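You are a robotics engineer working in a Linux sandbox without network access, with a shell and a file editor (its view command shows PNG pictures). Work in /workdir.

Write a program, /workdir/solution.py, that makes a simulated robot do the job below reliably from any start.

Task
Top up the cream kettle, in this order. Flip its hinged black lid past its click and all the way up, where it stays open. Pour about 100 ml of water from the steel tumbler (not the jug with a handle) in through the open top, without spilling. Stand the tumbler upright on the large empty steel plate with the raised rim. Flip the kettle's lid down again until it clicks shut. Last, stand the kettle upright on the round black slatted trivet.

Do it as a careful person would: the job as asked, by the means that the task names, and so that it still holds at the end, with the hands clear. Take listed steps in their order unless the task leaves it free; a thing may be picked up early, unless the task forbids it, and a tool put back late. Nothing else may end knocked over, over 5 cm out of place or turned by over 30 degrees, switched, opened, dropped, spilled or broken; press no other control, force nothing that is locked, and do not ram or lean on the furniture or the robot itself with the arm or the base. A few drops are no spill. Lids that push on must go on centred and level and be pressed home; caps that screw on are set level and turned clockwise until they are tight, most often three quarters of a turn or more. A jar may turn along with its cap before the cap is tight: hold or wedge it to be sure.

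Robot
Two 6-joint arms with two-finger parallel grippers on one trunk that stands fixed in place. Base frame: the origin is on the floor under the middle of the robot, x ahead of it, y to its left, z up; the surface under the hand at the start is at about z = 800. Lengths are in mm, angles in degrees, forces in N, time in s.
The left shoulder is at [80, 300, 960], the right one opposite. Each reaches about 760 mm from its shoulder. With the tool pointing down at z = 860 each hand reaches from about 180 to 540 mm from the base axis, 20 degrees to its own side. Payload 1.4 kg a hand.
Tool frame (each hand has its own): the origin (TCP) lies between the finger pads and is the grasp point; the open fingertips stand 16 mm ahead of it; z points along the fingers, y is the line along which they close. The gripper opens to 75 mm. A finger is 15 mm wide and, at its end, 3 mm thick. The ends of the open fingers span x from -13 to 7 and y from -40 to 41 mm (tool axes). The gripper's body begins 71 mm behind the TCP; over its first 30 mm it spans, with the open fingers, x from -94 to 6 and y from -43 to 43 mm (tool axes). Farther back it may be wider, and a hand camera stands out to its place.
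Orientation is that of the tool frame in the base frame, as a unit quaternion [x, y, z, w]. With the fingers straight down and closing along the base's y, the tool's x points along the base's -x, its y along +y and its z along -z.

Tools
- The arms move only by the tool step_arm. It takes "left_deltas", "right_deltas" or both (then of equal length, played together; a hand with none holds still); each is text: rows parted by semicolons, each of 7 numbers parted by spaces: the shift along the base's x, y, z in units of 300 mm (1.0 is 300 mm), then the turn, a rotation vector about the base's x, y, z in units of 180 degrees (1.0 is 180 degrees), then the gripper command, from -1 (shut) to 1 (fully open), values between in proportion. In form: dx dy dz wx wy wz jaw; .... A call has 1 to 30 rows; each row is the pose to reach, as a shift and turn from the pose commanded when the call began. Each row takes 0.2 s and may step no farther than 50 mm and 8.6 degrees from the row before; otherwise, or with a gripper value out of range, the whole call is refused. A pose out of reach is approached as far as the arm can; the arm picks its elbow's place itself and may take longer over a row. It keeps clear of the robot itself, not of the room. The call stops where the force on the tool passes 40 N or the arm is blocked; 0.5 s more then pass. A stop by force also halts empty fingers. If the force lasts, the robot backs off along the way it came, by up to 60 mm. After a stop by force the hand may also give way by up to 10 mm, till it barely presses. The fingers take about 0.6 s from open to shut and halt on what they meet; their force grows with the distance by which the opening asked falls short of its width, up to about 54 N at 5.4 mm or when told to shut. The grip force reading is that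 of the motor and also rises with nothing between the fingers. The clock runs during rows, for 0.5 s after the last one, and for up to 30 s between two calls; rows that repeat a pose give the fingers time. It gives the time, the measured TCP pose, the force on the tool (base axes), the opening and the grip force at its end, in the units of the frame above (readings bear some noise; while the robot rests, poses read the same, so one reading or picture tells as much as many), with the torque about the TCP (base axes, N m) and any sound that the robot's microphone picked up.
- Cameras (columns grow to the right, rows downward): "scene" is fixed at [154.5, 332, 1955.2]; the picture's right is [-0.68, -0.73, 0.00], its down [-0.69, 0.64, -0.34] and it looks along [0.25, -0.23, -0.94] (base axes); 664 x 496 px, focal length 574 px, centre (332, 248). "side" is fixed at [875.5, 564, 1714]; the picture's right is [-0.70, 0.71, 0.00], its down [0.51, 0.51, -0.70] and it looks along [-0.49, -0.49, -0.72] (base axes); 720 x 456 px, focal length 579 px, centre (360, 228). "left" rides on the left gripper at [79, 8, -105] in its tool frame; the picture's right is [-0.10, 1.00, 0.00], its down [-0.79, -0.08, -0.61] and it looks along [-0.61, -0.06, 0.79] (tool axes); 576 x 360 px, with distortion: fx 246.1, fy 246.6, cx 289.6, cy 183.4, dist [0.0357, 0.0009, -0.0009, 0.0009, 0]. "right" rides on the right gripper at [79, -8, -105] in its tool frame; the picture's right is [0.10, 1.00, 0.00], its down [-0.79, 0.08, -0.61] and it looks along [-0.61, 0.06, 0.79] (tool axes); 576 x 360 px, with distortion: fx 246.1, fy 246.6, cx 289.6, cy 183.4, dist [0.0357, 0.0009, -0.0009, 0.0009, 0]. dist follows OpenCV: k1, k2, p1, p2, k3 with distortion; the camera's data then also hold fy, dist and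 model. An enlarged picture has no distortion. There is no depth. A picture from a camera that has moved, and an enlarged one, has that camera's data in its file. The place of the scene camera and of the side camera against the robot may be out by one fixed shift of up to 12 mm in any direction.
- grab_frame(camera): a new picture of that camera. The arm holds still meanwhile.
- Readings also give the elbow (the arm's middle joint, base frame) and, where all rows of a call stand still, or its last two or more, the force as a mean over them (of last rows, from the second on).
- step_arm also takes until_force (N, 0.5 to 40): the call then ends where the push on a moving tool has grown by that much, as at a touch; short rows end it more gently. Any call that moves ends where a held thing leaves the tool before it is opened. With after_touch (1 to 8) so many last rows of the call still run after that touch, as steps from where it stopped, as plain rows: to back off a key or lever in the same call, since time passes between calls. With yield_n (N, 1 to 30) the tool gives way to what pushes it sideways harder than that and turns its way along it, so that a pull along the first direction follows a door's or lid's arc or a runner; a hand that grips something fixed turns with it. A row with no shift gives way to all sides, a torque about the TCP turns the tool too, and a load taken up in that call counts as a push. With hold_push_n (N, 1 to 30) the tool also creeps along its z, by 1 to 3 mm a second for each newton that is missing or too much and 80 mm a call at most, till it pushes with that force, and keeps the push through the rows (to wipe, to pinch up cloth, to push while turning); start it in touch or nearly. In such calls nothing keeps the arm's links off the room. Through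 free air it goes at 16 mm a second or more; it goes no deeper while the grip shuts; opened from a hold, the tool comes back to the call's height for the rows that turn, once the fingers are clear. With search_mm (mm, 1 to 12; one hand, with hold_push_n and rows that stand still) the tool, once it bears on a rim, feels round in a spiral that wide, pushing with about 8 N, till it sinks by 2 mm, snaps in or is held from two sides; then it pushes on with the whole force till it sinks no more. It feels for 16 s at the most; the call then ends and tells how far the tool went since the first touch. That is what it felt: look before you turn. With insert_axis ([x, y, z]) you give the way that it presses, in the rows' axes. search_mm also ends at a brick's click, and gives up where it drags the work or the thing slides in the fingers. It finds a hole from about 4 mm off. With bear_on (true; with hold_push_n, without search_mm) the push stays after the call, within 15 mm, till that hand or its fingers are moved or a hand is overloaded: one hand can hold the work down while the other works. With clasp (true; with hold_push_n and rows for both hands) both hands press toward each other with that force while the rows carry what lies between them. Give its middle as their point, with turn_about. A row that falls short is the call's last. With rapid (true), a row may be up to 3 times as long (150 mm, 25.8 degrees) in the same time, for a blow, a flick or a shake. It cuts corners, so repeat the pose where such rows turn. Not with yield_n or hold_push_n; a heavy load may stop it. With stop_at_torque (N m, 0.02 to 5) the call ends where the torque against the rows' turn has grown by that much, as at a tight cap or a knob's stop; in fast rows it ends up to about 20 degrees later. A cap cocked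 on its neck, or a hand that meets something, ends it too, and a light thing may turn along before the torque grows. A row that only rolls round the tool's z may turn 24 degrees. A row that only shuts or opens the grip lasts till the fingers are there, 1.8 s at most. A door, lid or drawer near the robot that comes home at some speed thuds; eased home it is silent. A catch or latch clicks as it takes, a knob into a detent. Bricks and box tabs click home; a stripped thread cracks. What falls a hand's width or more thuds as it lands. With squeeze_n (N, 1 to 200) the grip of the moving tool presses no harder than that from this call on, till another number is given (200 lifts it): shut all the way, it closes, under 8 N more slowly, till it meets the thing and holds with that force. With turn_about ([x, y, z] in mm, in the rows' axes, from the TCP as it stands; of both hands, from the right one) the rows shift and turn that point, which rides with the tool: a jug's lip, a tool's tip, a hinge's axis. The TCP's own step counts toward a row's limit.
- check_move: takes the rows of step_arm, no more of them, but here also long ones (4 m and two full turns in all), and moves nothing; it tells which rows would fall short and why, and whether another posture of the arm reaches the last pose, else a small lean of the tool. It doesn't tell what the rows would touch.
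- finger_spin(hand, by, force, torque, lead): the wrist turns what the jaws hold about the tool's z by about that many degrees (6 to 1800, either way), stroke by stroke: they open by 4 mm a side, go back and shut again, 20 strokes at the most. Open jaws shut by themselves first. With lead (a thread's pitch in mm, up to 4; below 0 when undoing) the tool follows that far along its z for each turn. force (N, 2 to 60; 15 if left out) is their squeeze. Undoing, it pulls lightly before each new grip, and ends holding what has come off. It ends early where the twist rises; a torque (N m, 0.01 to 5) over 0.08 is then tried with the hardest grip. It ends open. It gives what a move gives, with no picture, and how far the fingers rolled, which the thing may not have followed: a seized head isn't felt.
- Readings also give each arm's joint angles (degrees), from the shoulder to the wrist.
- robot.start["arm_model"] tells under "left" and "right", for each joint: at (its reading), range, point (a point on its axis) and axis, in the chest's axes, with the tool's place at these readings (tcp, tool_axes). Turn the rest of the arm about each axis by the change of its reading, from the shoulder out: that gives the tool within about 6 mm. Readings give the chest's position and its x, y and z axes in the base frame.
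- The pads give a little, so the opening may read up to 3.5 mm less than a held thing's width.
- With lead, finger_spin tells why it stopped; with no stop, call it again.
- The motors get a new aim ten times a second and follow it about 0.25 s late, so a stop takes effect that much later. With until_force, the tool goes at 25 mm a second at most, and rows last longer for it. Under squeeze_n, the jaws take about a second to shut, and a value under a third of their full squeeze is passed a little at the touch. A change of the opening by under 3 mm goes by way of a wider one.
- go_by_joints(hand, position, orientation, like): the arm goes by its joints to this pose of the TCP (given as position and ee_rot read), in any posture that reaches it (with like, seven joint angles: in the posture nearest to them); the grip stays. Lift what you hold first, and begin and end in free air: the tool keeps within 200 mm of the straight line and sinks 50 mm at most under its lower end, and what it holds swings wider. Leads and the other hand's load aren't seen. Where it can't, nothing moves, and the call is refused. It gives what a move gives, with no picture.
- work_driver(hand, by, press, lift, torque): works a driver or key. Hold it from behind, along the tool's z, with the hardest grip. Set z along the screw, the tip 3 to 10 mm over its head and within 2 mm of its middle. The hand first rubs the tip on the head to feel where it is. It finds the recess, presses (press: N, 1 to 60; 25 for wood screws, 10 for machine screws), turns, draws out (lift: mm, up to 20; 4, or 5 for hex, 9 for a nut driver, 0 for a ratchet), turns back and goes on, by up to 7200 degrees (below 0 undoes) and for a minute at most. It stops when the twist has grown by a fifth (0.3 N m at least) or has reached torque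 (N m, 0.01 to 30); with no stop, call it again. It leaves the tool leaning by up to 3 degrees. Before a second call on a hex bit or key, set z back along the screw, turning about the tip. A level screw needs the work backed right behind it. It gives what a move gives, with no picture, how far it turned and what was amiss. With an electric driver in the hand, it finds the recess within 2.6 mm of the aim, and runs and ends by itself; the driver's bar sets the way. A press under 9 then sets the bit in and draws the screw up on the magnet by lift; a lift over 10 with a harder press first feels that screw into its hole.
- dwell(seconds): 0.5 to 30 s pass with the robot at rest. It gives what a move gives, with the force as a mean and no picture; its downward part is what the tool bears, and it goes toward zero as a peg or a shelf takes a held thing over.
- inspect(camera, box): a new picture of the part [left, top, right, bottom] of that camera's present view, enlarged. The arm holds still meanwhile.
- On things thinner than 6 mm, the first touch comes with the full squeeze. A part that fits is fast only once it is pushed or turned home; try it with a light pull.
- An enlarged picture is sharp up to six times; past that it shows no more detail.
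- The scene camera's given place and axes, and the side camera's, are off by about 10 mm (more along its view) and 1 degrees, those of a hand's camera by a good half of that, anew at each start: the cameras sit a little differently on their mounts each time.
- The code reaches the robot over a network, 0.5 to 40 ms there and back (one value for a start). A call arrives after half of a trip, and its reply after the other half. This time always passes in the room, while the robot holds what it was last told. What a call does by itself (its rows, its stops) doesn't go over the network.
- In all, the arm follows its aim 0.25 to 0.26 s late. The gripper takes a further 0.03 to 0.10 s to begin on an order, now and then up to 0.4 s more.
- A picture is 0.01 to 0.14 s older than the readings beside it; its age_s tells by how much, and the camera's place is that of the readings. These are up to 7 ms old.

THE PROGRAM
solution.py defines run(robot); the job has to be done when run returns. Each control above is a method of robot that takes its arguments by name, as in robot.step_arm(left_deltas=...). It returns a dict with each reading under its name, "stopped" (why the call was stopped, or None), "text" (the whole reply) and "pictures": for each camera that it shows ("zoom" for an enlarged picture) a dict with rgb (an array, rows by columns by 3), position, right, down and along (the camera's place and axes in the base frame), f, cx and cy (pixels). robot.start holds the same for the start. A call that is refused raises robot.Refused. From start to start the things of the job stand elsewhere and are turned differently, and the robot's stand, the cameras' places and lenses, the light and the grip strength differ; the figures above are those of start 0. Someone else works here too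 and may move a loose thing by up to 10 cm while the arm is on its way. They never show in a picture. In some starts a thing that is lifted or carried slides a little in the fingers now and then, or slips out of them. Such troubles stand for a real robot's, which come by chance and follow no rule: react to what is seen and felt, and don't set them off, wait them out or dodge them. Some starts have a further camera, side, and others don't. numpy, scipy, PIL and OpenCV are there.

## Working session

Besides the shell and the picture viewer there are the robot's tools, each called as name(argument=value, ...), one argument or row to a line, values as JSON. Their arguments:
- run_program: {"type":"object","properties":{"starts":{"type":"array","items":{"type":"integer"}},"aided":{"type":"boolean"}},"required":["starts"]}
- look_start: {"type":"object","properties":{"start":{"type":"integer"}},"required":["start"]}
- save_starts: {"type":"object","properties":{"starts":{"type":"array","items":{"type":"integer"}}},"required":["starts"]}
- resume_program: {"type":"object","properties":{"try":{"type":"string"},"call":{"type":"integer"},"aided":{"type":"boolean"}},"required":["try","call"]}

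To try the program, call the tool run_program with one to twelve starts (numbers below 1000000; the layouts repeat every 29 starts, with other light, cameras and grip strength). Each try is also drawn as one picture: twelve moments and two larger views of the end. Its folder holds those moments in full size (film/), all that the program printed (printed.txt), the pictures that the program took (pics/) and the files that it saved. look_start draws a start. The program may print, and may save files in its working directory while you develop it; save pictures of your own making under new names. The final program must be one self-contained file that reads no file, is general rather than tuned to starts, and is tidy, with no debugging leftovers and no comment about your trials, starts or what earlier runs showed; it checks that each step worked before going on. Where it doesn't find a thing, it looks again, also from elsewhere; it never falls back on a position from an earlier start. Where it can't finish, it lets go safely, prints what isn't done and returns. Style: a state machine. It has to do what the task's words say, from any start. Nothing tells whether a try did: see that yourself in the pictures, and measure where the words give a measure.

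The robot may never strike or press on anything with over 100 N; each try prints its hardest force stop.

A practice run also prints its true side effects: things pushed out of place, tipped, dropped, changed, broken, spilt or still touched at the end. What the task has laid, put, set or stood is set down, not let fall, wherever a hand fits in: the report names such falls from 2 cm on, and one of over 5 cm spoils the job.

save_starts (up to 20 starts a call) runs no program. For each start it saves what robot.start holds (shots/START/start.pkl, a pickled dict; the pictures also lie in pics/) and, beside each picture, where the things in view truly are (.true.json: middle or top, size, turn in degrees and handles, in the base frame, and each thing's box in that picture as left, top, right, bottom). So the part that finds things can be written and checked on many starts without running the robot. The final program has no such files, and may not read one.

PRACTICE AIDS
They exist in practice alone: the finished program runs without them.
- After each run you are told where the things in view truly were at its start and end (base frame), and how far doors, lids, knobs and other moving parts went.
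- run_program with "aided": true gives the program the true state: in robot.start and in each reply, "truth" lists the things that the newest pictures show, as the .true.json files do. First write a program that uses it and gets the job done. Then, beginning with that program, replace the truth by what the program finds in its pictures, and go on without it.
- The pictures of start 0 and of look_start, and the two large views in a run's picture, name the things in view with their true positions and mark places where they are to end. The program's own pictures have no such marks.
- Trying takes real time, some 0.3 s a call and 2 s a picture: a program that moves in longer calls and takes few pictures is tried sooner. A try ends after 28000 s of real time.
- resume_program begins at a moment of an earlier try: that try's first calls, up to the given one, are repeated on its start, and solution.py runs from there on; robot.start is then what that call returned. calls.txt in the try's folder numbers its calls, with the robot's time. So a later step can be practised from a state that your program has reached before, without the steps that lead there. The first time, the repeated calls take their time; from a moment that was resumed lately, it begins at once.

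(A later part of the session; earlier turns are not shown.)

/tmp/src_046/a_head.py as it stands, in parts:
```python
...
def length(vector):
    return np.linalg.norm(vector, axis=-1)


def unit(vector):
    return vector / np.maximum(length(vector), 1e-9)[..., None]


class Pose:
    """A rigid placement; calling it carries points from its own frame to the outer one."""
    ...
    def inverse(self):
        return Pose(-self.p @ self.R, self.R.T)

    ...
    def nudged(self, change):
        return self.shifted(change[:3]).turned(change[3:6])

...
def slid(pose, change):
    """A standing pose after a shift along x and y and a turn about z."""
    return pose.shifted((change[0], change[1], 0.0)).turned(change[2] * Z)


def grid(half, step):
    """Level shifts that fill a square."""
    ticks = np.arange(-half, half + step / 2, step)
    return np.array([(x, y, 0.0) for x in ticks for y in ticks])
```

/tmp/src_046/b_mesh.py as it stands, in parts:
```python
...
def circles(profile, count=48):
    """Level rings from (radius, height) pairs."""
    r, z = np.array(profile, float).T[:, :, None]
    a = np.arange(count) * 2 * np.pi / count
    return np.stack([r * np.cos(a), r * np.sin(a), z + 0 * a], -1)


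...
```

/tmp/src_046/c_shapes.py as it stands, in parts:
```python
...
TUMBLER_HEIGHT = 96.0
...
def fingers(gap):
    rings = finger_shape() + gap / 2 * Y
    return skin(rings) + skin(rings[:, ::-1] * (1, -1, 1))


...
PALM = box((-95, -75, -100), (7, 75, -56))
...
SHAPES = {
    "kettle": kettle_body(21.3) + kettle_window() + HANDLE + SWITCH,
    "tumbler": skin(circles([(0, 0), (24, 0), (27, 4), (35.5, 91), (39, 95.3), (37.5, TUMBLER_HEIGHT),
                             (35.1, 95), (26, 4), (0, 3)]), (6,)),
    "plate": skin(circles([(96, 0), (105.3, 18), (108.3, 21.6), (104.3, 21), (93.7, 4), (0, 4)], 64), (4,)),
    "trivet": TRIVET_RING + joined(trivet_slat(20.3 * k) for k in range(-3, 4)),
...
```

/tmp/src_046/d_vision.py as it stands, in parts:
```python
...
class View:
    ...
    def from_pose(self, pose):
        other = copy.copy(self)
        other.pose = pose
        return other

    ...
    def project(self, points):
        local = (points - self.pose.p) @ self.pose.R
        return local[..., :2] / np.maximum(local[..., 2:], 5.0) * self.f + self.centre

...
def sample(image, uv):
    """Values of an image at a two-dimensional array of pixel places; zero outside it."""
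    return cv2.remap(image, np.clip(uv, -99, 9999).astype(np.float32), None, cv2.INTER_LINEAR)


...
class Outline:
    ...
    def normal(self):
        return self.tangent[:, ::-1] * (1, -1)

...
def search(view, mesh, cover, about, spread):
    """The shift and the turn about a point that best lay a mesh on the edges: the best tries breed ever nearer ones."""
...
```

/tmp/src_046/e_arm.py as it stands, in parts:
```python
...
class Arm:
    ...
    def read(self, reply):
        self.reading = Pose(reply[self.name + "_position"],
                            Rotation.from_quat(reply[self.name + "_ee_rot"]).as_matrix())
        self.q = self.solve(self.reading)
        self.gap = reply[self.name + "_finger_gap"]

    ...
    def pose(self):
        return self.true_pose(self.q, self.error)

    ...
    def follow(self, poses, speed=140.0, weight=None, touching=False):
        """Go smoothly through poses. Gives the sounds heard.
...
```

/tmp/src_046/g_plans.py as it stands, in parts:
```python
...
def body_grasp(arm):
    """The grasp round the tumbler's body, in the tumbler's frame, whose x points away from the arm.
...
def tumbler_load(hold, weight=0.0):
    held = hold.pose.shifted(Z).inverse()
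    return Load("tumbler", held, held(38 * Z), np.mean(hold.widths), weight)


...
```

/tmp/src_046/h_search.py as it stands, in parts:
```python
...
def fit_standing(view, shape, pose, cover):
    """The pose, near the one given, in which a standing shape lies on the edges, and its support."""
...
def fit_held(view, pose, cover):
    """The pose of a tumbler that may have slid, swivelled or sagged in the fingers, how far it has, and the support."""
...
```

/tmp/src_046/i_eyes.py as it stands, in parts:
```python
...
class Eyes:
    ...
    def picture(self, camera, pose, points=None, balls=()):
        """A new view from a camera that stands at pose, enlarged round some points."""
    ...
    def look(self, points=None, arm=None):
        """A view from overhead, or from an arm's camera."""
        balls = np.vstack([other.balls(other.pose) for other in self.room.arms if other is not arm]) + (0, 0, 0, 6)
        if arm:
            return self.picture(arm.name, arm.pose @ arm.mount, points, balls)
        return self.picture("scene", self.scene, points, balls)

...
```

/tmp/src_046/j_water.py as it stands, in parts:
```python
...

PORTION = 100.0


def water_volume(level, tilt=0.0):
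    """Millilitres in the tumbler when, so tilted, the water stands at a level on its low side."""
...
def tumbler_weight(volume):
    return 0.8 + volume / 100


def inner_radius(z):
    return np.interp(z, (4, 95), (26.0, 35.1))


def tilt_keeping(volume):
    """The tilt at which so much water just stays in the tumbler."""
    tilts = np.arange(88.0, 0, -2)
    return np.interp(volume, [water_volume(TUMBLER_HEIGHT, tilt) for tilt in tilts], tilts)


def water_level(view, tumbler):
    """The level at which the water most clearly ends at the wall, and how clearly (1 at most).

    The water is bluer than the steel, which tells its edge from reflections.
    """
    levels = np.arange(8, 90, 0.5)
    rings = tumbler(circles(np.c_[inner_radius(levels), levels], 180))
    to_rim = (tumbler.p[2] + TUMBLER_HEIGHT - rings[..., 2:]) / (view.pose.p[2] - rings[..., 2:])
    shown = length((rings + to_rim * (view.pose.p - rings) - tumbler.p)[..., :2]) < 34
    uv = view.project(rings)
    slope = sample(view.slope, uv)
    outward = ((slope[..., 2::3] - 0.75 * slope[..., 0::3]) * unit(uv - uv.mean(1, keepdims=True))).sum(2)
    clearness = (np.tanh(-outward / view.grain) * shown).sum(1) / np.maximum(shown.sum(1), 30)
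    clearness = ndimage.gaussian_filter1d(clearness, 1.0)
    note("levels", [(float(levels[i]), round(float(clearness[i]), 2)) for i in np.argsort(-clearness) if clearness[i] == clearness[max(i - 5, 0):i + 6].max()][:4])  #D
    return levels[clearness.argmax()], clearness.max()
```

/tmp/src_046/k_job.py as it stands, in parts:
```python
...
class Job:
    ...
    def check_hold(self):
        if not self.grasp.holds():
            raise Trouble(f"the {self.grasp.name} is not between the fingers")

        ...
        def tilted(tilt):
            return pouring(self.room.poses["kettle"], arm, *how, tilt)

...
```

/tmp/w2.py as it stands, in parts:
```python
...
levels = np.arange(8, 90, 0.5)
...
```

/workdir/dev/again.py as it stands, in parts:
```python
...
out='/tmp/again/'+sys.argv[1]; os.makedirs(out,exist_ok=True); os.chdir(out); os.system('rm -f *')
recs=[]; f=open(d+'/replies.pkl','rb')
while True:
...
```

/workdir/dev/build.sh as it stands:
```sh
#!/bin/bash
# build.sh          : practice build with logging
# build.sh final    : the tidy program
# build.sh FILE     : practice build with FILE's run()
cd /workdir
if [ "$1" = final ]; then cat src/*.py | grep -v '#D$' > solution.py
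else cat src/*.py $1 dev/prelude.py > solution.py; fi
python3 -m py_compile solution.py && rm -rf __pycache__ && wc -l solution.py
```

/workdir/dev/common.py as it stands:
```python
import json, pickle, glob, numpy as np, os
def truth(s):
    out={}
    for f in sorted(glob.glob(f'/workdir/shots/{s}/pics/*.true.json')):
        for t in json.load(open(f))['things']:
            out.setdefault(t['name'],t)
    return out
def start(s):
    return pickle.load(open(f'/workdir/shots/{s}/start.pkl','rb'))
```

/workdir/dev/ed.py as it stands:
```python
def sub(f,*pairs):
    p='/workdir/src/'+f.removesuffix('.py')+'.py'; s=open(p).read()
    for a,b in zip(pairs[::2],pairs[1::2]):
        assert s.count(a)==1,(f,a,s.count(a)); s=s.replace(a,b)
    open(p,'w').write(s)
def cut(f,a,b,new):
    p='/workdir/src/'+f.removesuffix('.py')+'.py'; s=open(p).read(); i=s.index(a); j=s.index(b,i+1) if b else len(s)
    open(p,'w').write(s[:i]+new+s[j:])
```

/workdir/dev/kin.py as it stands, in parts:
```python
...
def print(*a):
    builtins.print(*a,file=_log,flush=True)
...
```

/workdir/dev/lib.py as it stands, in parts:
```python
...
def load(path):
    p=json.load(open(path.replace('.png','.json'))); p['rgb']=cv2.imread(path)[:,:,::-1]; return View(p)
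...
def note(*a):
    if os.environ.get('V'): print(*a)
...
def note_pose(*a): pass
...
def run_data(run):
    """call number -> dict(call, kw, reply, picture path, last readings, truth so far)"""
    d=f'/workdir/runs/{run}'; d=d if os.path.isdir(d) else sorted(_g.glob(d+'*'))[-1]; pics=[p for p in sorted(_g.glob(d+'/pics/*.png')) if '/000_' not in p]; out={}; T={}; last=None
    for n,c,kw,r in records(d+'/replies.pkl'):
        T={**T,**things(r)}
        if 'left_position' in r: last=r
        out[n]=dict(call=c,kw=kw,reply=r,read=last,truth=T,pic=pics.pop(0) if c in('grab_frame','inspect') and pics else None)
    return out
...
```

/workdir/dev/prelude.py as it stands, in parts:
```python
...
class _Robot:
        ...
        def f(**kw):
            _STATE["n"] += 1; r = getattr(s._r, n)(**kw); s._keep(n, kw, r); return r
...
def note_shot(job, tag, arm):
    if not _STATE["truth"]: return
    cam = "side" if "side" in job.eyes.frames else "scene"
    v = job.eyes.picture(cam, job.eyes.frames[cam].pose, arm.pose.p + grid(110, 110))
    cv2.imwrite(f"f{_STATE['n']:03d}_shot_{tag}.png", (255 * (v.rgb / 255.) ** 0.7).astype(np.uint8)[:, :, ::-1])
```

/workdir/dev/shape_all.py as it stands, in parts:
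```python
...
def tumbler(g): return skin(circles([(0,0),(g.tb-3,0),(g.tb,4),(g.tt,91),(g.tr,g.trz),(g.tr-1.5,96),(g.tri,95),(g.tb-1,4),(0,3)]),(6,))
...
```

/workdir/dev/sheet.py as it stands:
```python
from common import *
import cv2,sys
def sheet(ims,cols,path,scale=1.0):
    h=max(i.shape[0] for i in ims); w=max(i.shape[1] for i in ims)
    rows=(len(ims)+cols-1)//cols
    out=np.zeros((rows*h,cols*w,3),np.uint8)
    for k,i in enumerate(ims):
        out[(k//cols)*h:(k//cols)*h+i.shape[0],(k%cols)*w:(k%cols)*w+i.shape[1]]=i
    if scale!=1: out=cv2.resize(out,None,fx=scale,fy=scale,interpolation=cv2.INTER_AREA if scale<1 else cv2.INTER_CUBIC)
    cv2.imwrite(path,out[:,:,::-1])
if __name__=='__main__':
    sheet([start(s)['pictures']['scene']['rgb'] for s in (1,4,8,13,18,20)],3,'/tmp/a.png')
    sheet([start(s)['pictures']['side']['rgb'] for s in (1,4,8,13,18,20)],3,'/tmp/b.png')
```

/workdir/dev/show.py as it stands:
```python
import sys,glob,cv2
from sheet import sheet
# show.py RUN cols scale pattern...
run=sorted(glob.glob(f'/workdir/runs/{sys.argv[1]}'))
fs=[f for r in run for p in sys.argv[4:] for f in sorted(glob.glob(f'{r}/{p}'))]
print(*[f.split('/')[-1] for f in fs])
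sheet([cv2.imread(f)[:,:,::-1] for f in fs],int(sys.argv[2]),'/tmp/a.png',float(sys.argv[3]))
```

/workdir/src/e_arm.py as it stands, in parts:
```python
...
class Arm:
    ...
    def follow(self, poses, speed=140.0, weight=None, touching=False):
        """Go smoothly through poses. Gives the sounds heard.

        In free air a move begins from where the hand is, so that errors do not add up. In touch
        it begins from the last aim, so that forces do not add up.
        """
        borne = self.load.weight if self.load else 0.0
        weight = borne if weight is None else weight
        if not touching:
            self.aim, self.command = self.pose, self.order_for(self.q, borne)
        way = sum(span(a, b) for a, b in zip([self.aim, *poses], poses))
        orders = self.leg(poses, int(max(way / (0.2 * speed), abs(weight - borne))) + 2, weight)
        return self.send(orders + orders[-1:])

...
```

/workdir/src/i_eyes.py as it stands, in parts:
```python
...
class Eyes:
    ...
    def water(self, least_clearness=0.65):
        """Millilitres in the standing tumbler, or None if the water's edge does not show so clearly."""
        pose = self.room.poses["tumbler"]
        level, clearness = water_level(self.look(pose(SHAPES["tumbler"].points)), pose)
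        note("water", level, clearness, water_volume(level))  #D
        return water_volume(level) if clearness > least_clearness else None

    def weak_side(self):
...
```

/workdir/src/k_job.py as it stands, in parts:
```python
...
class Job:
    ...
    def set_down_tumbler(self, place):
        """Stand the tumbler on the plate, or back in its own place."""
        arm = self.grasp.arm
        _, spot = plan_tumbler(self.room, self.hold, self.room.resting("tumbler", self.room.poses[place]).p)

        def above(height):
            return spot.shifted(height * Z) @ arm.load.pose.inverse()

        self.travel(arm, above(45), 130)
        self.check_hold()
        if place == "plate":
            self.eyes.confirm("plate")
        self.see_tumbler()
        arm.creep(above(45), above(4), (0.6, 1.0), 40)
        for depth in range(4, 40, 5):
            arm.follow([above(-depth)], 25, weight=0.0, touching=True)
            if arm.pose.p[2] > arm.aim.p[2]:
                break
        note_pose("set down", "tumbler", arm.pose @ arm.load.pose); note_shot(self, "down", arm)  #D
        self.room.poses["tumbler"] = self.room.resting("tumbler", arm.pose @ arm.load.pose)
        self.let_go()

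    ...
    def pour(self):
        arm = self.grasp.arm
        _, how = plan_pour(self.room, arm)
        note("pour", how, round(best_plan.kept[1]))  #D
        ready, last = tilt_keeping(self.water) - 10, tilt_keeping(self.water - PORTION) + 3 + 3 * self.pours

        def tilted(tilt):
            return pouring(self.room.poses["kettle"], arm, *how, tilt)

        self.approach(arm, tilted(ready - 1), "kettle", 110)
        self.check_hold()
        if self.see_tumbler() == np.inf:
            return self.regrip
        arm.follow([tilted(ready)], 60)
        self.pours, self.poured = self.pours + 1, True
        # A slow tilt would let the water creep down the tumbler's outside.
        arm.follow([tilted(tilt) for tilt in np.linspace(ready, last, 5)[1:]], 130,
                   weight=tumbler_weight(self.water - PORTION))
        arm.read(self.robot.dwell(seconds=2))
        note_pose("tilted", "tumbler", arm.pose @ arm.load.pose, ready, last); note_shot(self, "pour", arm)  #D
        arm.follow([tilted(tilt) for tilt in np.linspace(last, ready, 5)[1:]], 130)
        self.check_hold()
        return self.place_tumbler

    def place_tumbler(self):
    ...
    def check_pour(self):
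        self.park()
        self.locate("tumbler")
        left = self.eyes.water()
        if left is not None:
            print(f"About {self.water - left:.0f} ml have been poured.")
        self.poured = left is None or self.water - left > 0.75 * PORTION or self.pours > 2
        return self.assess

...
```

```bash
cd /workdir; cat > solution.py <<'E'
import cv2, numpy as np
def run(robot):
    s=robot.start
    print({k:v for k,v in s.items() if k.startswith('left') or k in('time','heard')})
    p=np.array(s['left_position'])-(0,0,25)
    for cam in ('side','scene'):
        try: f=robot.grab_frame(camera=cam)['pictures'][cam]
        except robot.Refused: continue
        d=p-f['position']; u=f['cx']+f['f']*(d@f['right'])/(d@f['along']); v=f['cy']+f['f']*(d@f['down'])/(d@f['along'])
        r=robot.inspect(camera=cam,box=[int(u-100),int(v-70),int(u+100),int(v+70)])
        cv2.imwrite(f'z_{cam}.png',(255*(r['pictures']['zoom']['rgb']/255.)**0.7).astype(np.uint8)[:,:,::-1])
    r=robot.grab_frame(camera='left'); cv2.imwrite('z_left.png',(255*(r['pictures']['left']['rgb']/255.)**0.7).astype(np.uint8)[:,:,::-1])
    t=r['truth']; t=t['things'] if isinstance(t,dict) else t
    print([(x['name'],x['centre'],x.get('tilt'),x.get('now')) for x in t if x['name'] in('steel tumbler','kettle','kettle lid')])
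E
```

```text
(no output)
```

resume_program(
  try="046_start1008",
  call=77,
  aided=true,
)

```text
start 1008: the program ran to its end; ended at 178 s after 5 calls; force stops 0; side effects: tumbler tipped; tumbler is still touched; picture: runs/048_start1008/film.png
truly, at the start (base frame, mm): kettle lid middle [571.0, 17.0, 999.0], turned to -0.0 degrees (shut 0.0, open 82.0); steel tumbler middle [495.0, 219.0, 848.0], turned -126.0 degrees; kettle middle [570.0, -11.0, 898.0], turned -90.0 degrees; rimmed steel plate middle [498.0, 439.0, 811.0], turned 28.0 degrees; trivet middle [530.0, -210.0, 809.0], turned -90.0 degrees; kettle switch middle [473.0, -35.0, 822.0], turned to -0.0 degrees (shut 0.0, open 14.0); kitchen scale tare button middle [679.0, -270.0, 819.0], slid to -0.0 (shut 0.0, open 2.0); spoon middle [682.0, 345.0, 809.0], turned -88.0 degrees; school tiffin box lid middle [735.0, 175.0, 852.0], turned -90.0 degrees; school tiffin box middle [735.0, 175.0, 828.0], turned -90.0 degrees; kitchen scale middle [765.0, -215.0, 809.0], turned -90.0 degrees; noodle saucepan middle [749.0, 432.0, 846.0], turned -87.0 degrees; fork middle [798.0, 315.0, 811.0], turned -90.0 degrees
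truly, at the end (base frame, mm): kettle lid middle [570.0, -33.0, 1056.0], turned to 81.9 degrees (shut 0.0, open 82.0); steel tumbler middle [637.0, 54.0, 1032.0], turned -110.0 degrees; kettle middle [569.0, -11.0, 898.0], turned -89.0 degrees; rimmed steel plate middle [498.0, 439.0, 811.0], turned 28.0 degrees; trivet middle [530.0, -210.0, 809.0], turned -90.0 degrees; school tiffin box lid middle [735.0, 175.0, 852.0], turned -90.0 degrees; school tiffin box middle [735.0, 175.0, 828.0], turned -90.0 degrees; checked dish cloth middle [764.0, -7.0, 802.0], its own corners [[660.0, 95.0, 804.0], [662.0, -111.0, 801.0], [869.0, -107.0, 801.0], [865.0, 95.0, 801.0]], 100% lying open; kettle switch middle [473.0, -37.0, 822.0], turned to 0.0 degrees (shut 0.0, open 14.0); blender speed dial middle [892.0, 25.0, 885.0], turned to 0.0 degrees (shut 0.0, open 120.0); spoon middle [682.0, 345.0, 809.0], turned -88.0 degrees; blender jug middle [985.0, 0.0, 1053.0], turned -90.0 degrees; kitchen scale middle [765.0, -215.0, 809.0], turned -90.0 degrees; fork middle [798.0, 315.0, 811.0], turned -90.0 degrees; blender lid middle [985.0, 25.0, 1162.0], turned -90.0 degrees; steel water jug middle [935.0, 187.0, 876.0], turned -140.0 degrees
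truly, parts that move: kettle lid turns from 0 (shut) to 82 (open) degrees: -0 at the start, -0 to 82 on the way, 81.9 at the end; kettle switch turns from 0 (shut) to 14 (open) degrees: -0 at the start, -0 to -0 on the way, 0 at the end; kitchen scale tare button slides from 0 (shut) to 2 (open) mm: -0 at the start, -0 to -0 on the way, -0 at the end; blender speed dial turns from 0 (shut) to 120 (open) degrees: 0 at the start, 0 to 0 on the way, 0 at the end; left grocery cupboard door turns from 0 (shut) to 108 (open) degrees: 0 at the start, 0 to 0 on the way, 0 at the end
{'time': 177.5, 'left_position': [648.7, 50.3, 1014.3], 'left_ee_rot': [-0.465, 0.711, -0.506, 0.149], 'left_force': [6.0, -1.0, -1.7], 'left_mean force': [6.19, -0.97, -1.65], 'left_torque': [-0.03, 0.18, 0.0], 'left_finger_gap': 62.4, 'left_gripper_force': 29.0, 'left_joint angles': [13.3, 42.5, 0.0, 70.8, 5.7, 65.9, 94.0], 'left_elbow': [253.2, 254.0, 1155.0]}
[('kettle lid', [570.0, -33.0, 1056.0], None, 81.9), ('steel tumbler', [637.0, 54.0, 1032.0], 64, None), ('kettle', [569.0, -11.0, 898.0], 0, None)]
```

resume_program(
  try="046_start1011",
  call=98,
  aided=true,
)

```text
start 1011: the program ran to its end; ended at 237 s after 5 calls; force stops 0; side effects: tumbler tipped; tumbler is still touched; picture: runs/049_start1011/film.png
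truly, at the start (base frame, mm): kettle lid middle [528.0, 32.0, 999.0], turned to -0.0 degrees (shut 0.0, open 82.0); steel tumbler middle [515.0, 226.0, 848.0], turned -122.0 degrees; kettle middle [556.0, 33.0, 898.0], turned 3.0 degrees; rimmed steel plate middle [572.0, 422.0, 811.0], turned -85.0 degrees; trivet middle [580.0, -210.0, 809.0], turned -90.0 degrees; kettle switch middle [586.0, -62.0, 822.0], turned to -0.0 degrees (shut 0.0, open 14.0); kitchen scale tare button middle [729.0, -270.0, 819.0], slid to -0.0 (shut 0.0, open 2.0); spoon middle [732.0, 345.0, 809.0], turned -88.0 degrees; school tiffin box lid middle [785.0, 175.0, 852.0], turned -90.0 degrees; school tiffin box middle [785.0, 175.0, 828.0], turned -90.0 degrees; kitchen scale middle [815.0, -215.0, 809.0], turned -90.0 degrees; noodle saucepan middle [799.0, 432.0, 846.0], turned -87.0 degrees
truly, at the end (base frame, mm): kettle lid middle [536.0, -23.0, 1056.0], turned to 81.9 degrees (shut 0.0, open 82.0); steel tumbler middle [580.0, 83.0, 1042.0], turned -116.0 degrees; kettle middle [531.0, -1.0, 898.0], turned -79.0 degrees; rimmed steel plate middle [570.0, 419.0, 811.0], turned -87.0 degrees; trivet middle [580.0, -210.0, 809.0], turned -90.0 degrees; kettle switch middle [441.0, -43.0, 822.0], turned to 0.0 degrees (shut 0.0, open 14.0); school tiffin box lid middle [785.0, 175.0, 852.0], turned -90.0 degrees; school tiffin box middle [785.0, 175.0, 828.0], turned -90.0 degrees; checked dish cloth middle [814.0, -7.0, 802.0], its own corners [[710.0, 95.0, 804.0], [712.0, -111.0, 801.0], [919.0, -107.0, 801.0], [915.0, 95.0, 801.0]], 100% lying open; spoon middle [732.0, 345.0, 809.0], turned -88.0 degrees; blender speed dial middle [942.0, 25.0, 885.0], turned to 0.0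 degrees (shut 0.0, open 120.0); fork middle [848.0, 315.0, 811.0], turned -90.0 degrees; kitchen scale tare button middle [729.0, -270.0, 819.0], slid to -0.0 (shut 0.0, open 2.0); kitchen scale middle [815.0, -215.0, 809.0], turned -90.0 degrees
truly, parts that move: kettle lid turns from 0 (shut) to 82 (open) degrees: -0 at the start, -0 to 82 on the way, 81.9 at the end; kettle switch turns from 0 (shut) to 14 (open) degrees: -0 at the start, -0 to -0 on the way, 0 at the end; kitchen scale tare button slides from 0 (shut) to 2 (open) mm: -0 at the start, -0 to -0 on the way, -0 at the end; blender speed dial turns from 0 (shut) to 120 (open) degrees: 0 at the start, 0 to 0 on the way, 0 at the end; left grocery cupboard door turns from 0 (shut) to 108 (open) degrees: 0 at the start, 0 to 0 on the way, 0 at the end
{'time': 236.9, 'left_position': [586.5, 75.9, 1032.3], 'left_ee_rot': [-0.504, 0.737, -0.365, 0.264], 'left_force': [5.1, -0.3, -0.2], 'left_mean force': [5.61, -1.49, -0.24], 'left_torque': [-0.02, 0.09, 0.0], 'left_finger_gap': 62.3, 'left_gripper_force': 27.0, 'left_joint angles': [18.3, 24.1, 0.0, 85.4, 16.9, 88.7, 87.6], 'left_elbow': [181.0, 259.9, 1201.0]}
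[('kettle lid', [536.0, -23.0, 1056.0], None, 81.9), ('steel tumbler', [580.0, 83.0, 1042.0], 64, None), ('kettle', [531.0, -1.0, 898.0], 0, None)]
```

```bash
cd /workdir/dev; cp /tmp/solution_046.py ../solution.py; ./py show.py '04[89]*' 3 0.9 'z_*.png'; ./py - <<'E'
from lib import *
for r,n in(('047_start1008',78),('047_start1011',100)):
    D=run_data(r); s=D[n]['reply']; print({k:v for k,v in s.items() if k.startswith('left')})
E
```

```text
z_left.png z_scene.png z_side.png z_left.png z_scene.png z_side.png
{'left_position': [648.9, 51.5, 1018.0], 'left_ee_rot': [-0.459, 0.706, -0.513, 0.166], 'left_force': [4.8, -0.3, -1.4], 'left_mean force': [5.11, -0.58, -1.91], 'left_torque': [-0.04, 0.09, 0.02], 'left_finger_gap': 61.9, 'left_gripper_force': 29.5, 'left_joint angles': [13.3, 41.4, 0.0, 73.0, 2.7, 66.8, 93.7], 'left_elbow': [248.9, 254.9, 1158.0]}
{'left_position': [587.2, 74.7, 1026.8], 'left_ee_rot': [-0.506, 0.734, -0.362, 0.272], 'left_force': [4.9, -1.7, -0.5], 'left_mean force': [5.61, -1.43, -0.34], 'left_torque': [0.07, 0.15, 0.02], 'left_finger_gap': 61.9, 'left_gripper_force': 26.2, 'left_joint angles': [18.8, 24.2, 0.0, 86.7, 15.3, 90.4, 87.9], 'left_elbow': [181.1, 259.1, 1201.0]}
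```

View /tmp/a.png

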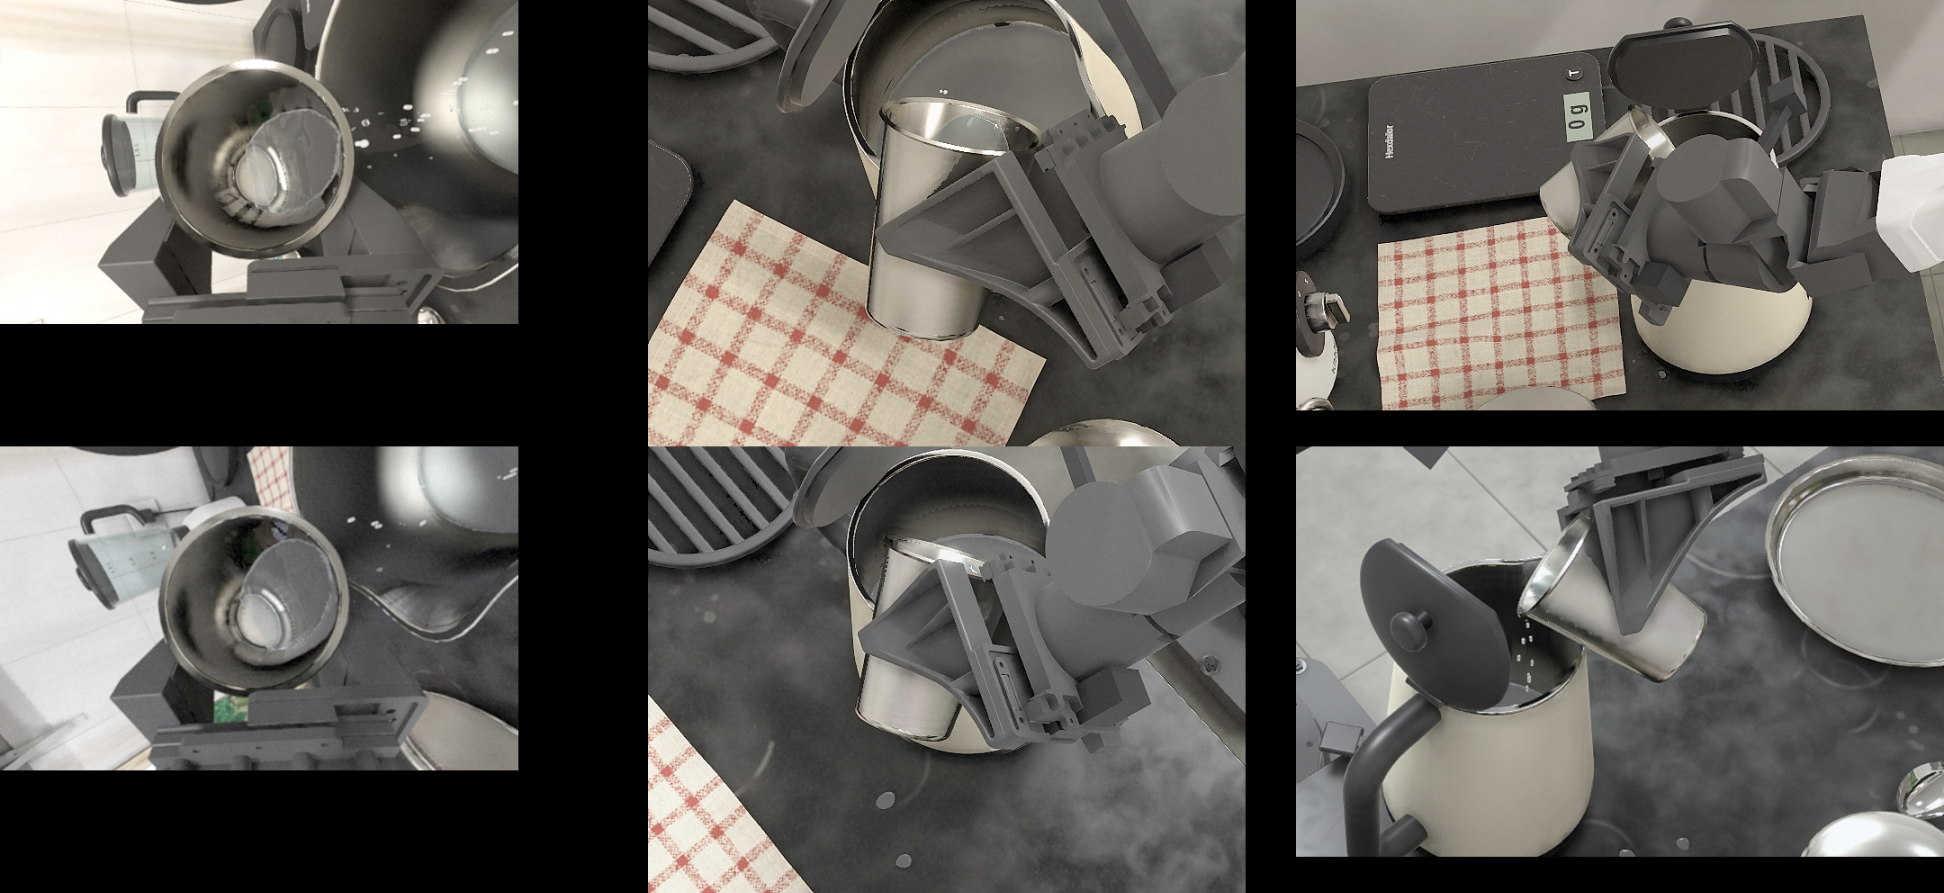

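```bash
cd /workdir; dev/build.sh; cp runs/047_start1008/replies.pkl /tmp/r1008.pkl; sed "s#open(d+'/replies.pkl','rb')#open('/tmp/r1008.pkl','rb')#" dev/again.py > /tmp/again2.py; cd dev; time ./py /tmp/again2.py 046_start1008 57; grep -E "survey|water|levels|measure tumbler|offsets" /tmp/again/046_start1008/log.txt; echo; grep -E "survey|water|levels|measure tumbler" ../runs/047_start1008/log.txt | head -6; cp /tmp/solution_046.py ../solution.py
```

```text
2102 solution.py
open_lid: the fingers did not get round the kettle
ends at 46 inspect
[0 0s] ===== survey
[13 14s] measure tumbler [493.1 218.7 800.    0.1   0. ] lid 0.0 sup 0.96 share 1.0 TRUE [ 495.  219.  800. -126.    0.]
[15 14s] survey [ 9.2  1.3  6.7 -0.1  1.4 -0.4] [80.5 79.7 96.3 91.2 84.7]
[23 41s] offsets left [  0.9   0.1  -0.1  -5.7  -1.   -0.  -28.3  -5.8   2.2] rest [0.5 0.8 1.  5.8 4.  2.4]
[31 60s] offsets right [-1.  -0.  -0.   2.5 -0.9 -0.6  5.8  1.3 -2.5] rest [1.1 0.4 0.9 3.2 1.9 4.8]
[33 60s] measure tumbler [494.1 218.8 800.    0.4   0. ] lid 0.0 sup 0.96 share 1.0 TRUE [ 495.  219.  800. -126.    0.]

[0 0s] ===== survey
[13 14s] measure tumbler [493.1 218.8 800.    0.1   0. ] lid 0.0 sup 0.96 share 1.0 TRUE [ 495.  219.  800. -126.    0.]
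[15 14s] survey [ 9.2  1.3  6.7 -0.1  1.4 -0.4] [80.3 80.9 96.3 91.2 84.4]
[33 60s] measure tumbler [494.1 218.9 800.    0.4   0. ] lid 0.0 sup 0.96 share 1.0 TRUE [ 495.  219.  800. -126.    0.]
[53 128s] measure tumbler [494.1 218.9 800.    0.7   0. ] lid 82.0 sup 0.96 share 1.0 TRUE [ 495.  219.  800. -126.    0.]
[56 128s] levels [(64.5, 0.96), (24.0, 0.14), (8.0, 0.14), (45.0, -0.01)]
real	3m31.140s
user	3m29.983s
sys	0m0.421s
```

```bash
cd /workdir/dev; grep -E "survey \[" ../runs/047_start1011/log.txt; cat > /tmp/w10.py <<'E'
from lib import *
import re,os
os.environ['V']='1'
for r,pics in (('1008',((67,70,(494,219,800)),(111,112,(497,439,805)))),('1011',((90,93,(515,226,800)),(134,135,(570,421,805))))):
    d=f'/workdir/runs/046_start{r}/pics/'
    x=[float(a) for a in re.search(r'survey \[(.*?)\]',open(f'/workdir/runs/047_start{r}/log.txt').read()).group(1).split()]
    cam=load(d+'000_scene.png').pose.nudged(np.array(x))
    for a,b,p in pics:
        P,s=fit_standing(load(d+f'{a:03d}_zoom.png').from_pose(cam),SHAPES['tumbler'],Pose(p),None)
        l,c=water_level(load(d+f'{b:03d}_zoom.png').from_pose(cam),P); print(r,P.p,s,l,c,water_volume(l))
print([(v,round(tilt_keeping(v),1)) for v in (60,62,64,66,70,75,80)])
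E
./py /tmp/w10.py; diff /tmp/src_045/k_job.py ../src/k_job.py | head -50; cat ../runs/046_start1008/printed.txt
```

```text
[15 14s] survey [-5.2  1.6 -5.7  0.8  0.4  0.5] [89.  84.1 94.  85.  90.5]
levels [(64.5, 0.96), (8.0, 0.16), (20.5, 0.13), (24.5, 0.13)]
1008 [494.  219.1 800. ] 0.9585450561943982 64.5 0.9644692947622533 162.13652638210382
levels [(35.5, 0.91), (69.0, 0.41), (21.0, 0.14), (15.5, 0.11)]
1008 [496.5 438.2 805. ] 0.9524806676518313 35.5 0.9148533726559509 76.97624592109612
levels [(65.0, 0.95), (21.5, 0.19), (9.0, 0.17), (32.0, 0.05)]
1011 [515.8 225.1 800. ] 0.9380928441972399 65.0 0.9525549810543696 163.74864350012126
levels [(36.0, 0.97), (71.0, 0.5), (82.0, -0.02), (9.0, -0.07)]
1011 [570.6 419.8 805. ] 0.9387355657578418 36.0 0.9710992342312799 78.30989730343958
[(60, np.float64(65.9)), (62, np.float64(65.5)), (64, np.float64(65.1)), (66, np.float64(64.6)), (70, np.float64(63.8)), (75, np.float64(62.8)), (80, np.float64(61.8))]
220a221
>         room = self.room
222,224c223,225
<                  "stand the tumbler on the plate": self.room.bears("plate", 45),
<                  "shut the lid": self.latched and self.room.lid < 10,
<                  "stand the kettle on the trivet": self.room.bears("trivet", 45) and self.room.poses["kettle"].tilt < UPRIGHT}
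---
>                  "stand the tumbler on the plate": room.bears("plate", 45),
>                  "shut the lid": self.latched and room.lid < 10,
>                  "stand the kettle on the trivet": room.bears("trivet", 45) and room.poses["kettle"].tilt < UPRIGHT}
284c285,286
<         self.room.poses["kettle"] = self.room.resting("kettle", arm.pose @ way[0].pose.inverse() @ self.room.poses["kettle"])
---
>         turned = arm.pose @ way[0].pose.inverse() @ self.room.poses["kettle"]
>         self.room.poses["kettle"] = self.room.resting("kettle", turned)
300c302
<             self.water = self.eyes.water() or self.water or self.eyes.water(0.6)
---
>             self.water = self.eyes.water() or self.water or self.eyes.water(0.45)
334c336,337
<         arm.follow([tilted(tilt) for tilt in np.linspace(ready, last, 5)[1:]], 130, tumbler_weight(self.water - PORTION))
---
>         arm.follow([tilted(tilt) for tilt in np.linspace(ready, last, 5)[1:]], 130,
>                    weight=tumbler_weight(self.water - PORTION))
395c398,399
<             up, over, down = (dipped(pose, dip) @ grip for pose in (raised(room.resting("kettle", here)), raised(there), there))
---
>             up, over, down = (dipped(pose, dip) @ grip
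>                               for pose in (raised(room.resting("kettle", here)), raised(there), there))
About 85 ml have been poured.
The kettle is topped up and stands on the trivet; the tumbler stands on the plate.
```

```bash
cd /workdir/dev; cat > /tmp/w11.py <<'E'
from lib import *
import lib
O=pickle.load(open('/tmp/w4.pkl','rb'))
class A: side=1
X_=[]
lib.note=lambda *a: X_.append(a[1])
rng=np.random.default_rng(0)
for p in ('046_start1008/pics/091_left.png','046_start1011/pics/115_left.png','047_start1008/pics/091_left.png','045_start203/pics/124_left.png','046_start1005/pics/113_left.png'):
    o=O['/workdir/runs/'+p]; X_.clear(); S=[]
    for k in range(10):
        m=Pose(o[0],o[1]).nudged(rng.normal(size=6)*[.4,.4,.4,.1,.1,.1])
        S.append(fit_held(load('/workdir/runs/'+p).from_pose(m),tumbler_load(body_grasp(A)).pose,fingers(63.3)+PALM)[2])
    print(p); print(np.array(X_)[:,3:].T, np.array(S)*100)
E
./py /tmp/w11.py; grep -h "pinched" ../runs/04[2457]*/log.txt | sed 's/.*pinched \[//; s/\]//' | awk '{printf "%s/%s ",$4,$5}' | fold -w 200
```

```text
046_start1008/pics/091_left.png
[[-0.5 -0.4 -0.5 -0.6 -0.5 -0.5 -0.6 -0.5 -1.  -0.5]
 [ 0.7  1.5  0.4  0.6  0.7  1.1  0.2  0.9  0.7  0.9]] [96.3 96.2 96.3 96.4 96.3 96.2 96.5 96.2 96.4 96.3]
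046_start1011/pics/115_left.png
[[ 0.5  0.2  0.4 -0.5  0.1  0.1  0.3  0.3  0.2  0.4]
 [ 0.7  0.7 -0.5  0.1 -0.   0.1  0.2  0.1 -0.4 -0.4]] [86.5 86.5 86.7 86.5 86.2 86.3 86.5 86.4 86.1 86.6]
047_start1008/pics/091_left.png
[[-0.2 -0.2 -0.3 -0.3 -0.1 -0.1 -0.1 -0.  -0.2 -0.2]
 [ 1.1  1.4  1.3  1.1  1.9  1.4  1.2  1.3  1.3  1.3]] [96.3 96.2 96.3 96.3 96.3 96.4 96.3 96.4 96.4 96.3]
045_start203/pics/124_left.png
[[ 0.9 -0.5 -1.3 -1.6 -1.2 -2.  -1.1 -1.4 -1.  -2.1]
 [ 4.5  1.5  4.9  5.6  5.2  5.7  5.2  5.3  5.3  7.7]] [94.4 93.9 94.6 94.6 94.8 94.6 94.7 94.7 94.7 94.7]
046_start1005/pics/113_left.png
[[-0.5 -1.6 -0.5 -2.5 -0.6 -0.7 -0.5 -0.5 -0.7 -0.7]
 [ 0.2  1.4  1.2  1.7  0.4  1.2  0.5  0.4  1.4  0.4]] [92.2 92.3 92.3 92.2 92.  92.2 92.1 91.9 92.1 92. ]
1.4/1.3 2.2/3. 1.5/1.4 -0.2/1. -1.4/-0.3 -0.3/0.5 -2.1/-4. -1.9/-3.6 -0.5/1.1 -0.6/-0.3 -0.6/0.8 0./0.5 0.1/0.7 0.1/0.9 1.3/0. 1./0. 0.3/0.6 -0.3/-0.4 0.2/-0.1 0./0.5 -0.9/1.4 -1.4/0.4 -0.5/1. -0.6/0.
5 -0.5/-0.1 -0.6/0.3 0.4/0.4 -0.4/0.5 -0.2/1.6 -0.9/0.3 -1.1/0.8 -1./0.5 -0.9/0.2 -0.8/0.4 -1.3/5.1 0.2/0.1 -0.6/0.7 -0./1.5 -0.1/0.6 -0.2/0.8 -0.4/1.1 0.1/0.1 -0.3/-0.7 -0.2/0.4 -0.7/1.4 -0.9/0.4 0.6
/1.4 0./1.6 -0.3/0.3 -0.4/0.2 -0.2/-0. -0.4/-0.2 -0.3/0.5 0.2/-0.2 -0.3/-0.3 -0.8/-0.5 -0.5/2.2 -0.1/-0.9 -0.4/1. 0.3/0.9 0.5/1.4 1.4/1. 0.7/0.2 0.9/0.2 0.7/0.3 -0.1/1.5 0.2/-1.6 0.1/0.8 -0.3/1. -0.1/
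1.2 -0.5/0.3 0.1/1.4 -0.2/1.2 -0.8/2.9 -0.2/0.6 0.7/1.1 -0.4/1. 
```

```bash
cd /workdir/dev; ./py - <<'E'
from ed import *
import re
p='/workdir/src/j_water.py'; s=open(p).read()
s=s[:s.index('def water_level')]+'''def water_edges(tumbler, levels):
    """For levels on the tumbler's axis, the lines along which the water meets the wall, in the tumbler's frame."""
    around = circles([(1, 0)], 120)
    z = levels[:, None]
    for _ in range(3):
        z = levels[:, None] - inner_radius(z) * (around @ tumbler.R[2]) / tumbler.R[2, 2]
    return inner_radius(z)[..., None] * around + z[..., None] * Z


def read_water(view, tumbler, play=0.0):
    """Millilitres in the tumbler, and how clearly the water's edge shows (1 at most).

    The water is bluer than the steel, which tells its edge from reflections. The tumbler's place
    may be off by some play; then most of the edge has to be in view.
    """
    edges, eye = water_edges(tumbler, np.arange(8, 90, 0.5)), tumbler.inverse()(view.pose.p)
    to_rim = (TUMBLER_HEIGHT - edges[..., 2:]) / (eye[2] - edges[..., 2:])
    shown = length((edges + to_rim * (eye - edges))[..., :2]) < 34
    blueing = view.slope[..., 2::3] - 0.75 * view.slope[..., 0::3]

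    def clearness(shift):
        uv = view.project(tumbler(edges + shift))
        inward = (sample(blueing, uv) * unit(uv.mean(1, keepdims=True) - uv)).sum(2)
        return (np.tanh(inward / view.grain) * shown).mean(1) / np.maximum(shown.mean(1), 0.9 if play else 0.17)

    scores = ndimage.gaussian_filter1d([clearness(shift) for shift in grid(play, 0.5)], 1.0).max(0)
    note("levels", [(8 + i / 2, round(float(scores[i]), 2)) for i in np.argsort(-scores).tolist() if scores[i] == scores[max(i - 5, 0):i + 6].max()][:4])  #D
    return water_volume(edges[scores.argmax(), :, 2].max(), tumbler.tilt), scores.max()
'''
open(p,'w').write(s)
sub('i_eyes','''        level, clearness = water_level(self.look(pose(SHAPES["tumbler"].points)), pose)
        note("water", level, clearness, water_volume(level))  #D
        return water_volume(level) if clearness > least_clearness else None
''','''        volume, clearness = read_water(self.look(pose(SHAPES["tumbler"].points)), pose)
        note("water", volume, clearness)  #D
        return volume if clearness > least_clearness else None

    def held_water(self, arm):
        """Millilitres in the tumbler that a hand holds, or None if that does not show or the tumbler has slid."""
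        view = self.picture(arm.name, arm.mount)
        pose, slide, support = fit_held(view, arm.load.pose, fingers(arm.gap) + PALM)
        volume, clearness = read_water(view.from_pose(arm.pose @ arm.mount), arm.pose @ pose, 3.0)
        note("held water", volume, clearness, "slide", slide, "sup", support)  #D
        return volume if clearness > 0.6 and slide < 12 and support > self.SURE else None
''')
sub('k_job','''        ready, last = tilt_keeping(self.water) - 10, tilt_keeping(self.water - PORTION) + 3 + 3 * self.pours
''','''        rest = self.water - PORTION
        ready, last = tilt_keeping(self.water) - 10, tilt_keeping(rest) + SPILL_OVER * (1 + self.pours)
''','''        # A slow tilt would let the water creep down the tumbler's outside.
        arm.follow([tilted(tilt) for tilt in np.linspace(ready, last, 5)[1:]], 130,
                   weight=tumbler_weight(self.water - PORTION))
        arm.read(self.robot.dwell(seconds=2))
        note_pose("tilted", "tumbler", arm.pose @ arm.load.pose, ready, last); note_shot(self, "pour", arm)  #D
        arm.follow([tilted(tilt) for tilt in np.linspace(last, ready, 5)[1:]], 130)
        self.check_hold()
        return self.place_tumbler
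''','''        for top_up in (False, True, True):
            # A slow tilt would let the water creep down the tumbler's outside.
            way = [tilted(tilt) for tilt in np.linspace(ready, last, 5)]
            arm.follow(way[1:], 130, tumbler_weight(rest), from_aim=top_up)
            arm.read(self.robot.dwell(seconds=2))
            note_pose("tilted", "tumbler", arm.pose @ arm.load.pose, ready, last); note_shot(self, "pour", arm)  #D
            arm.follow(way[-2::-1], 130, from_aim=True)
            self.check_hold()
            left = self.eyes.held_water(arm)
            if left is None or left < rest + 0.07 * PORTION:
                break
            last += min(0.85 * (tilt_keeping(rest) - tilt_keeping(left)), 4.0)
        return self.place_tumbler
''','0.75 * PORTION','0.8 * PORTION')
sub('j_water','PORTION = 100.0\n','PORTION = 100.0\nSPILL_OVER = 2.7    # degrees of tilt for the water that banks up behind the lip\n')
for f in ('e_arm','k_job'):
    p=f'/workdir/src/{f}.py'; s=open(p).read(); print(f,s.count('touching')); open(p,'w').write(s.replace('touching','from_aim'))
sub('e_arm','''        In free air a move begins from where the hand is, so that errors do not add up. In touch
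        it begins from the last aim, so that forces do not add up.''','''        As a rule a move begins from where the hand is, so that errors do not add up. Begun from
        the last aim, forces do not add up in touch, and a repeated move comes out the same.''')
E
sed -i 's/SPILL_OVER/EXTRA_TILT/g' ../src/*.py; grep -n "touching\|water_level" ../src/*.py *.py
cat > /tmp/w12.py <<'E'
from lib import *
import time
O=pickle.load(open('/tmp/w4.pkl','rb'))
runs={}
for p,o in O.items():
    if o[5]>0.5 and '046' in p: runs.setdefault(p.split('/')[3],[]).append((p,o))
for r,L in runs.items():
    t=time.time()
    print(r,*['%.1f %.2f |'%read_water(load(p),load(p).pose@Pose(o[0],o[1]).inverse()@Pose(o[2],o[3]),3.0) for p,o in L],round(time.time()-t,1))
W=pickle.load(open('/tmp/w.pkl','rb'))
print(*['%.0f/%.2f'%read_water(load(o[3]).from_pose(Pose(o[4],o[5])),Pose(o[6])) for o in W[-25:]])
E
./py /tmp/w12.py; ./py show.py '046_start1006' 3 1 'pics/1[456]*_left.png'
```

```text
e_arm 2
k_job 3
046_start1000 164.5 0.90 | 163.0 0.79 | 56.7 0.84 | 1.4
046_start1001 164.5 0.90 | 162.7 0.81 | 59.2 0.90 | 1.3
046_start1002 164.5 0.89 | 161.4 0.86 | 64.3 0.90 | 1.4
046_start1003 164.5 0.91 | 163.3 0.88 | 65.6 0.87 | 1.3
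046_start1004 164.4 0.89 | 160.5 0.86 | 61.8 0.91 | 1.3
046_start1005 166.1 0.89 | 162.3 0.90 | 64.4 0.90 | 1.3
046_start1007 166.1 0.89 | 163.3 0.86 | 64.3 0.79 | 1.3
046_start1008 164.5 0.85 | 162.6 0.89 | 80.2 0.87 | 1.4
046_start1009 164.5 0.89 | 164.4 0.88 | 56.7 0.90 | 1.3
046_start1010 164.4 0.90 | 159.0 0.92 | 56.7 0.93 | 1.2
046_start1011 164.5 0.86 | 160.0 0.85 | 80.1 0.87 | 1.2
161/0.95 66/0.92 164/0.81 61/0.81 154/0.98 55/0.93 164/0.95 63/0.95 172/0.88 64/0.83 172/0.76 60/0.98 170/0.95 60/0.92 180/0.80 59/0.57 161/0.93 60/0.69 161/0.72 63/0.86 49/0.90 167/0.91 65/0.96 169/0.94 58/0.85
149_left.png 155_left.png 163_left.png
```

View /tmp/a.png

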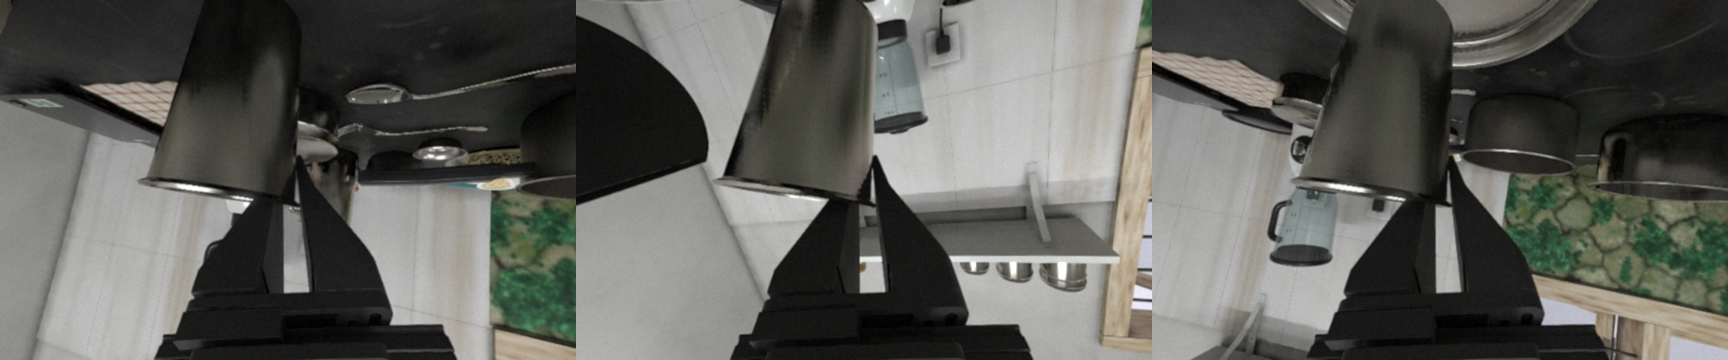

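```bash
cd /workdir/dev; ./py - <<'E'
from ed import *
sub('j_water','''    shown = length((edges + to_rim * (eye - edges))[..., :2]) < 34
''','''    shown = (length((edges + to_rim * (eye - edges))[..., :2]) < 34) & (eye[2] > TUMBLER_HEIGHT)
''')
E
printf '\nEXTRA_TILT = -0.8\n' > x_short.py; ./build.sh dev/x_short.py
```

```text
2129 solution.py
```

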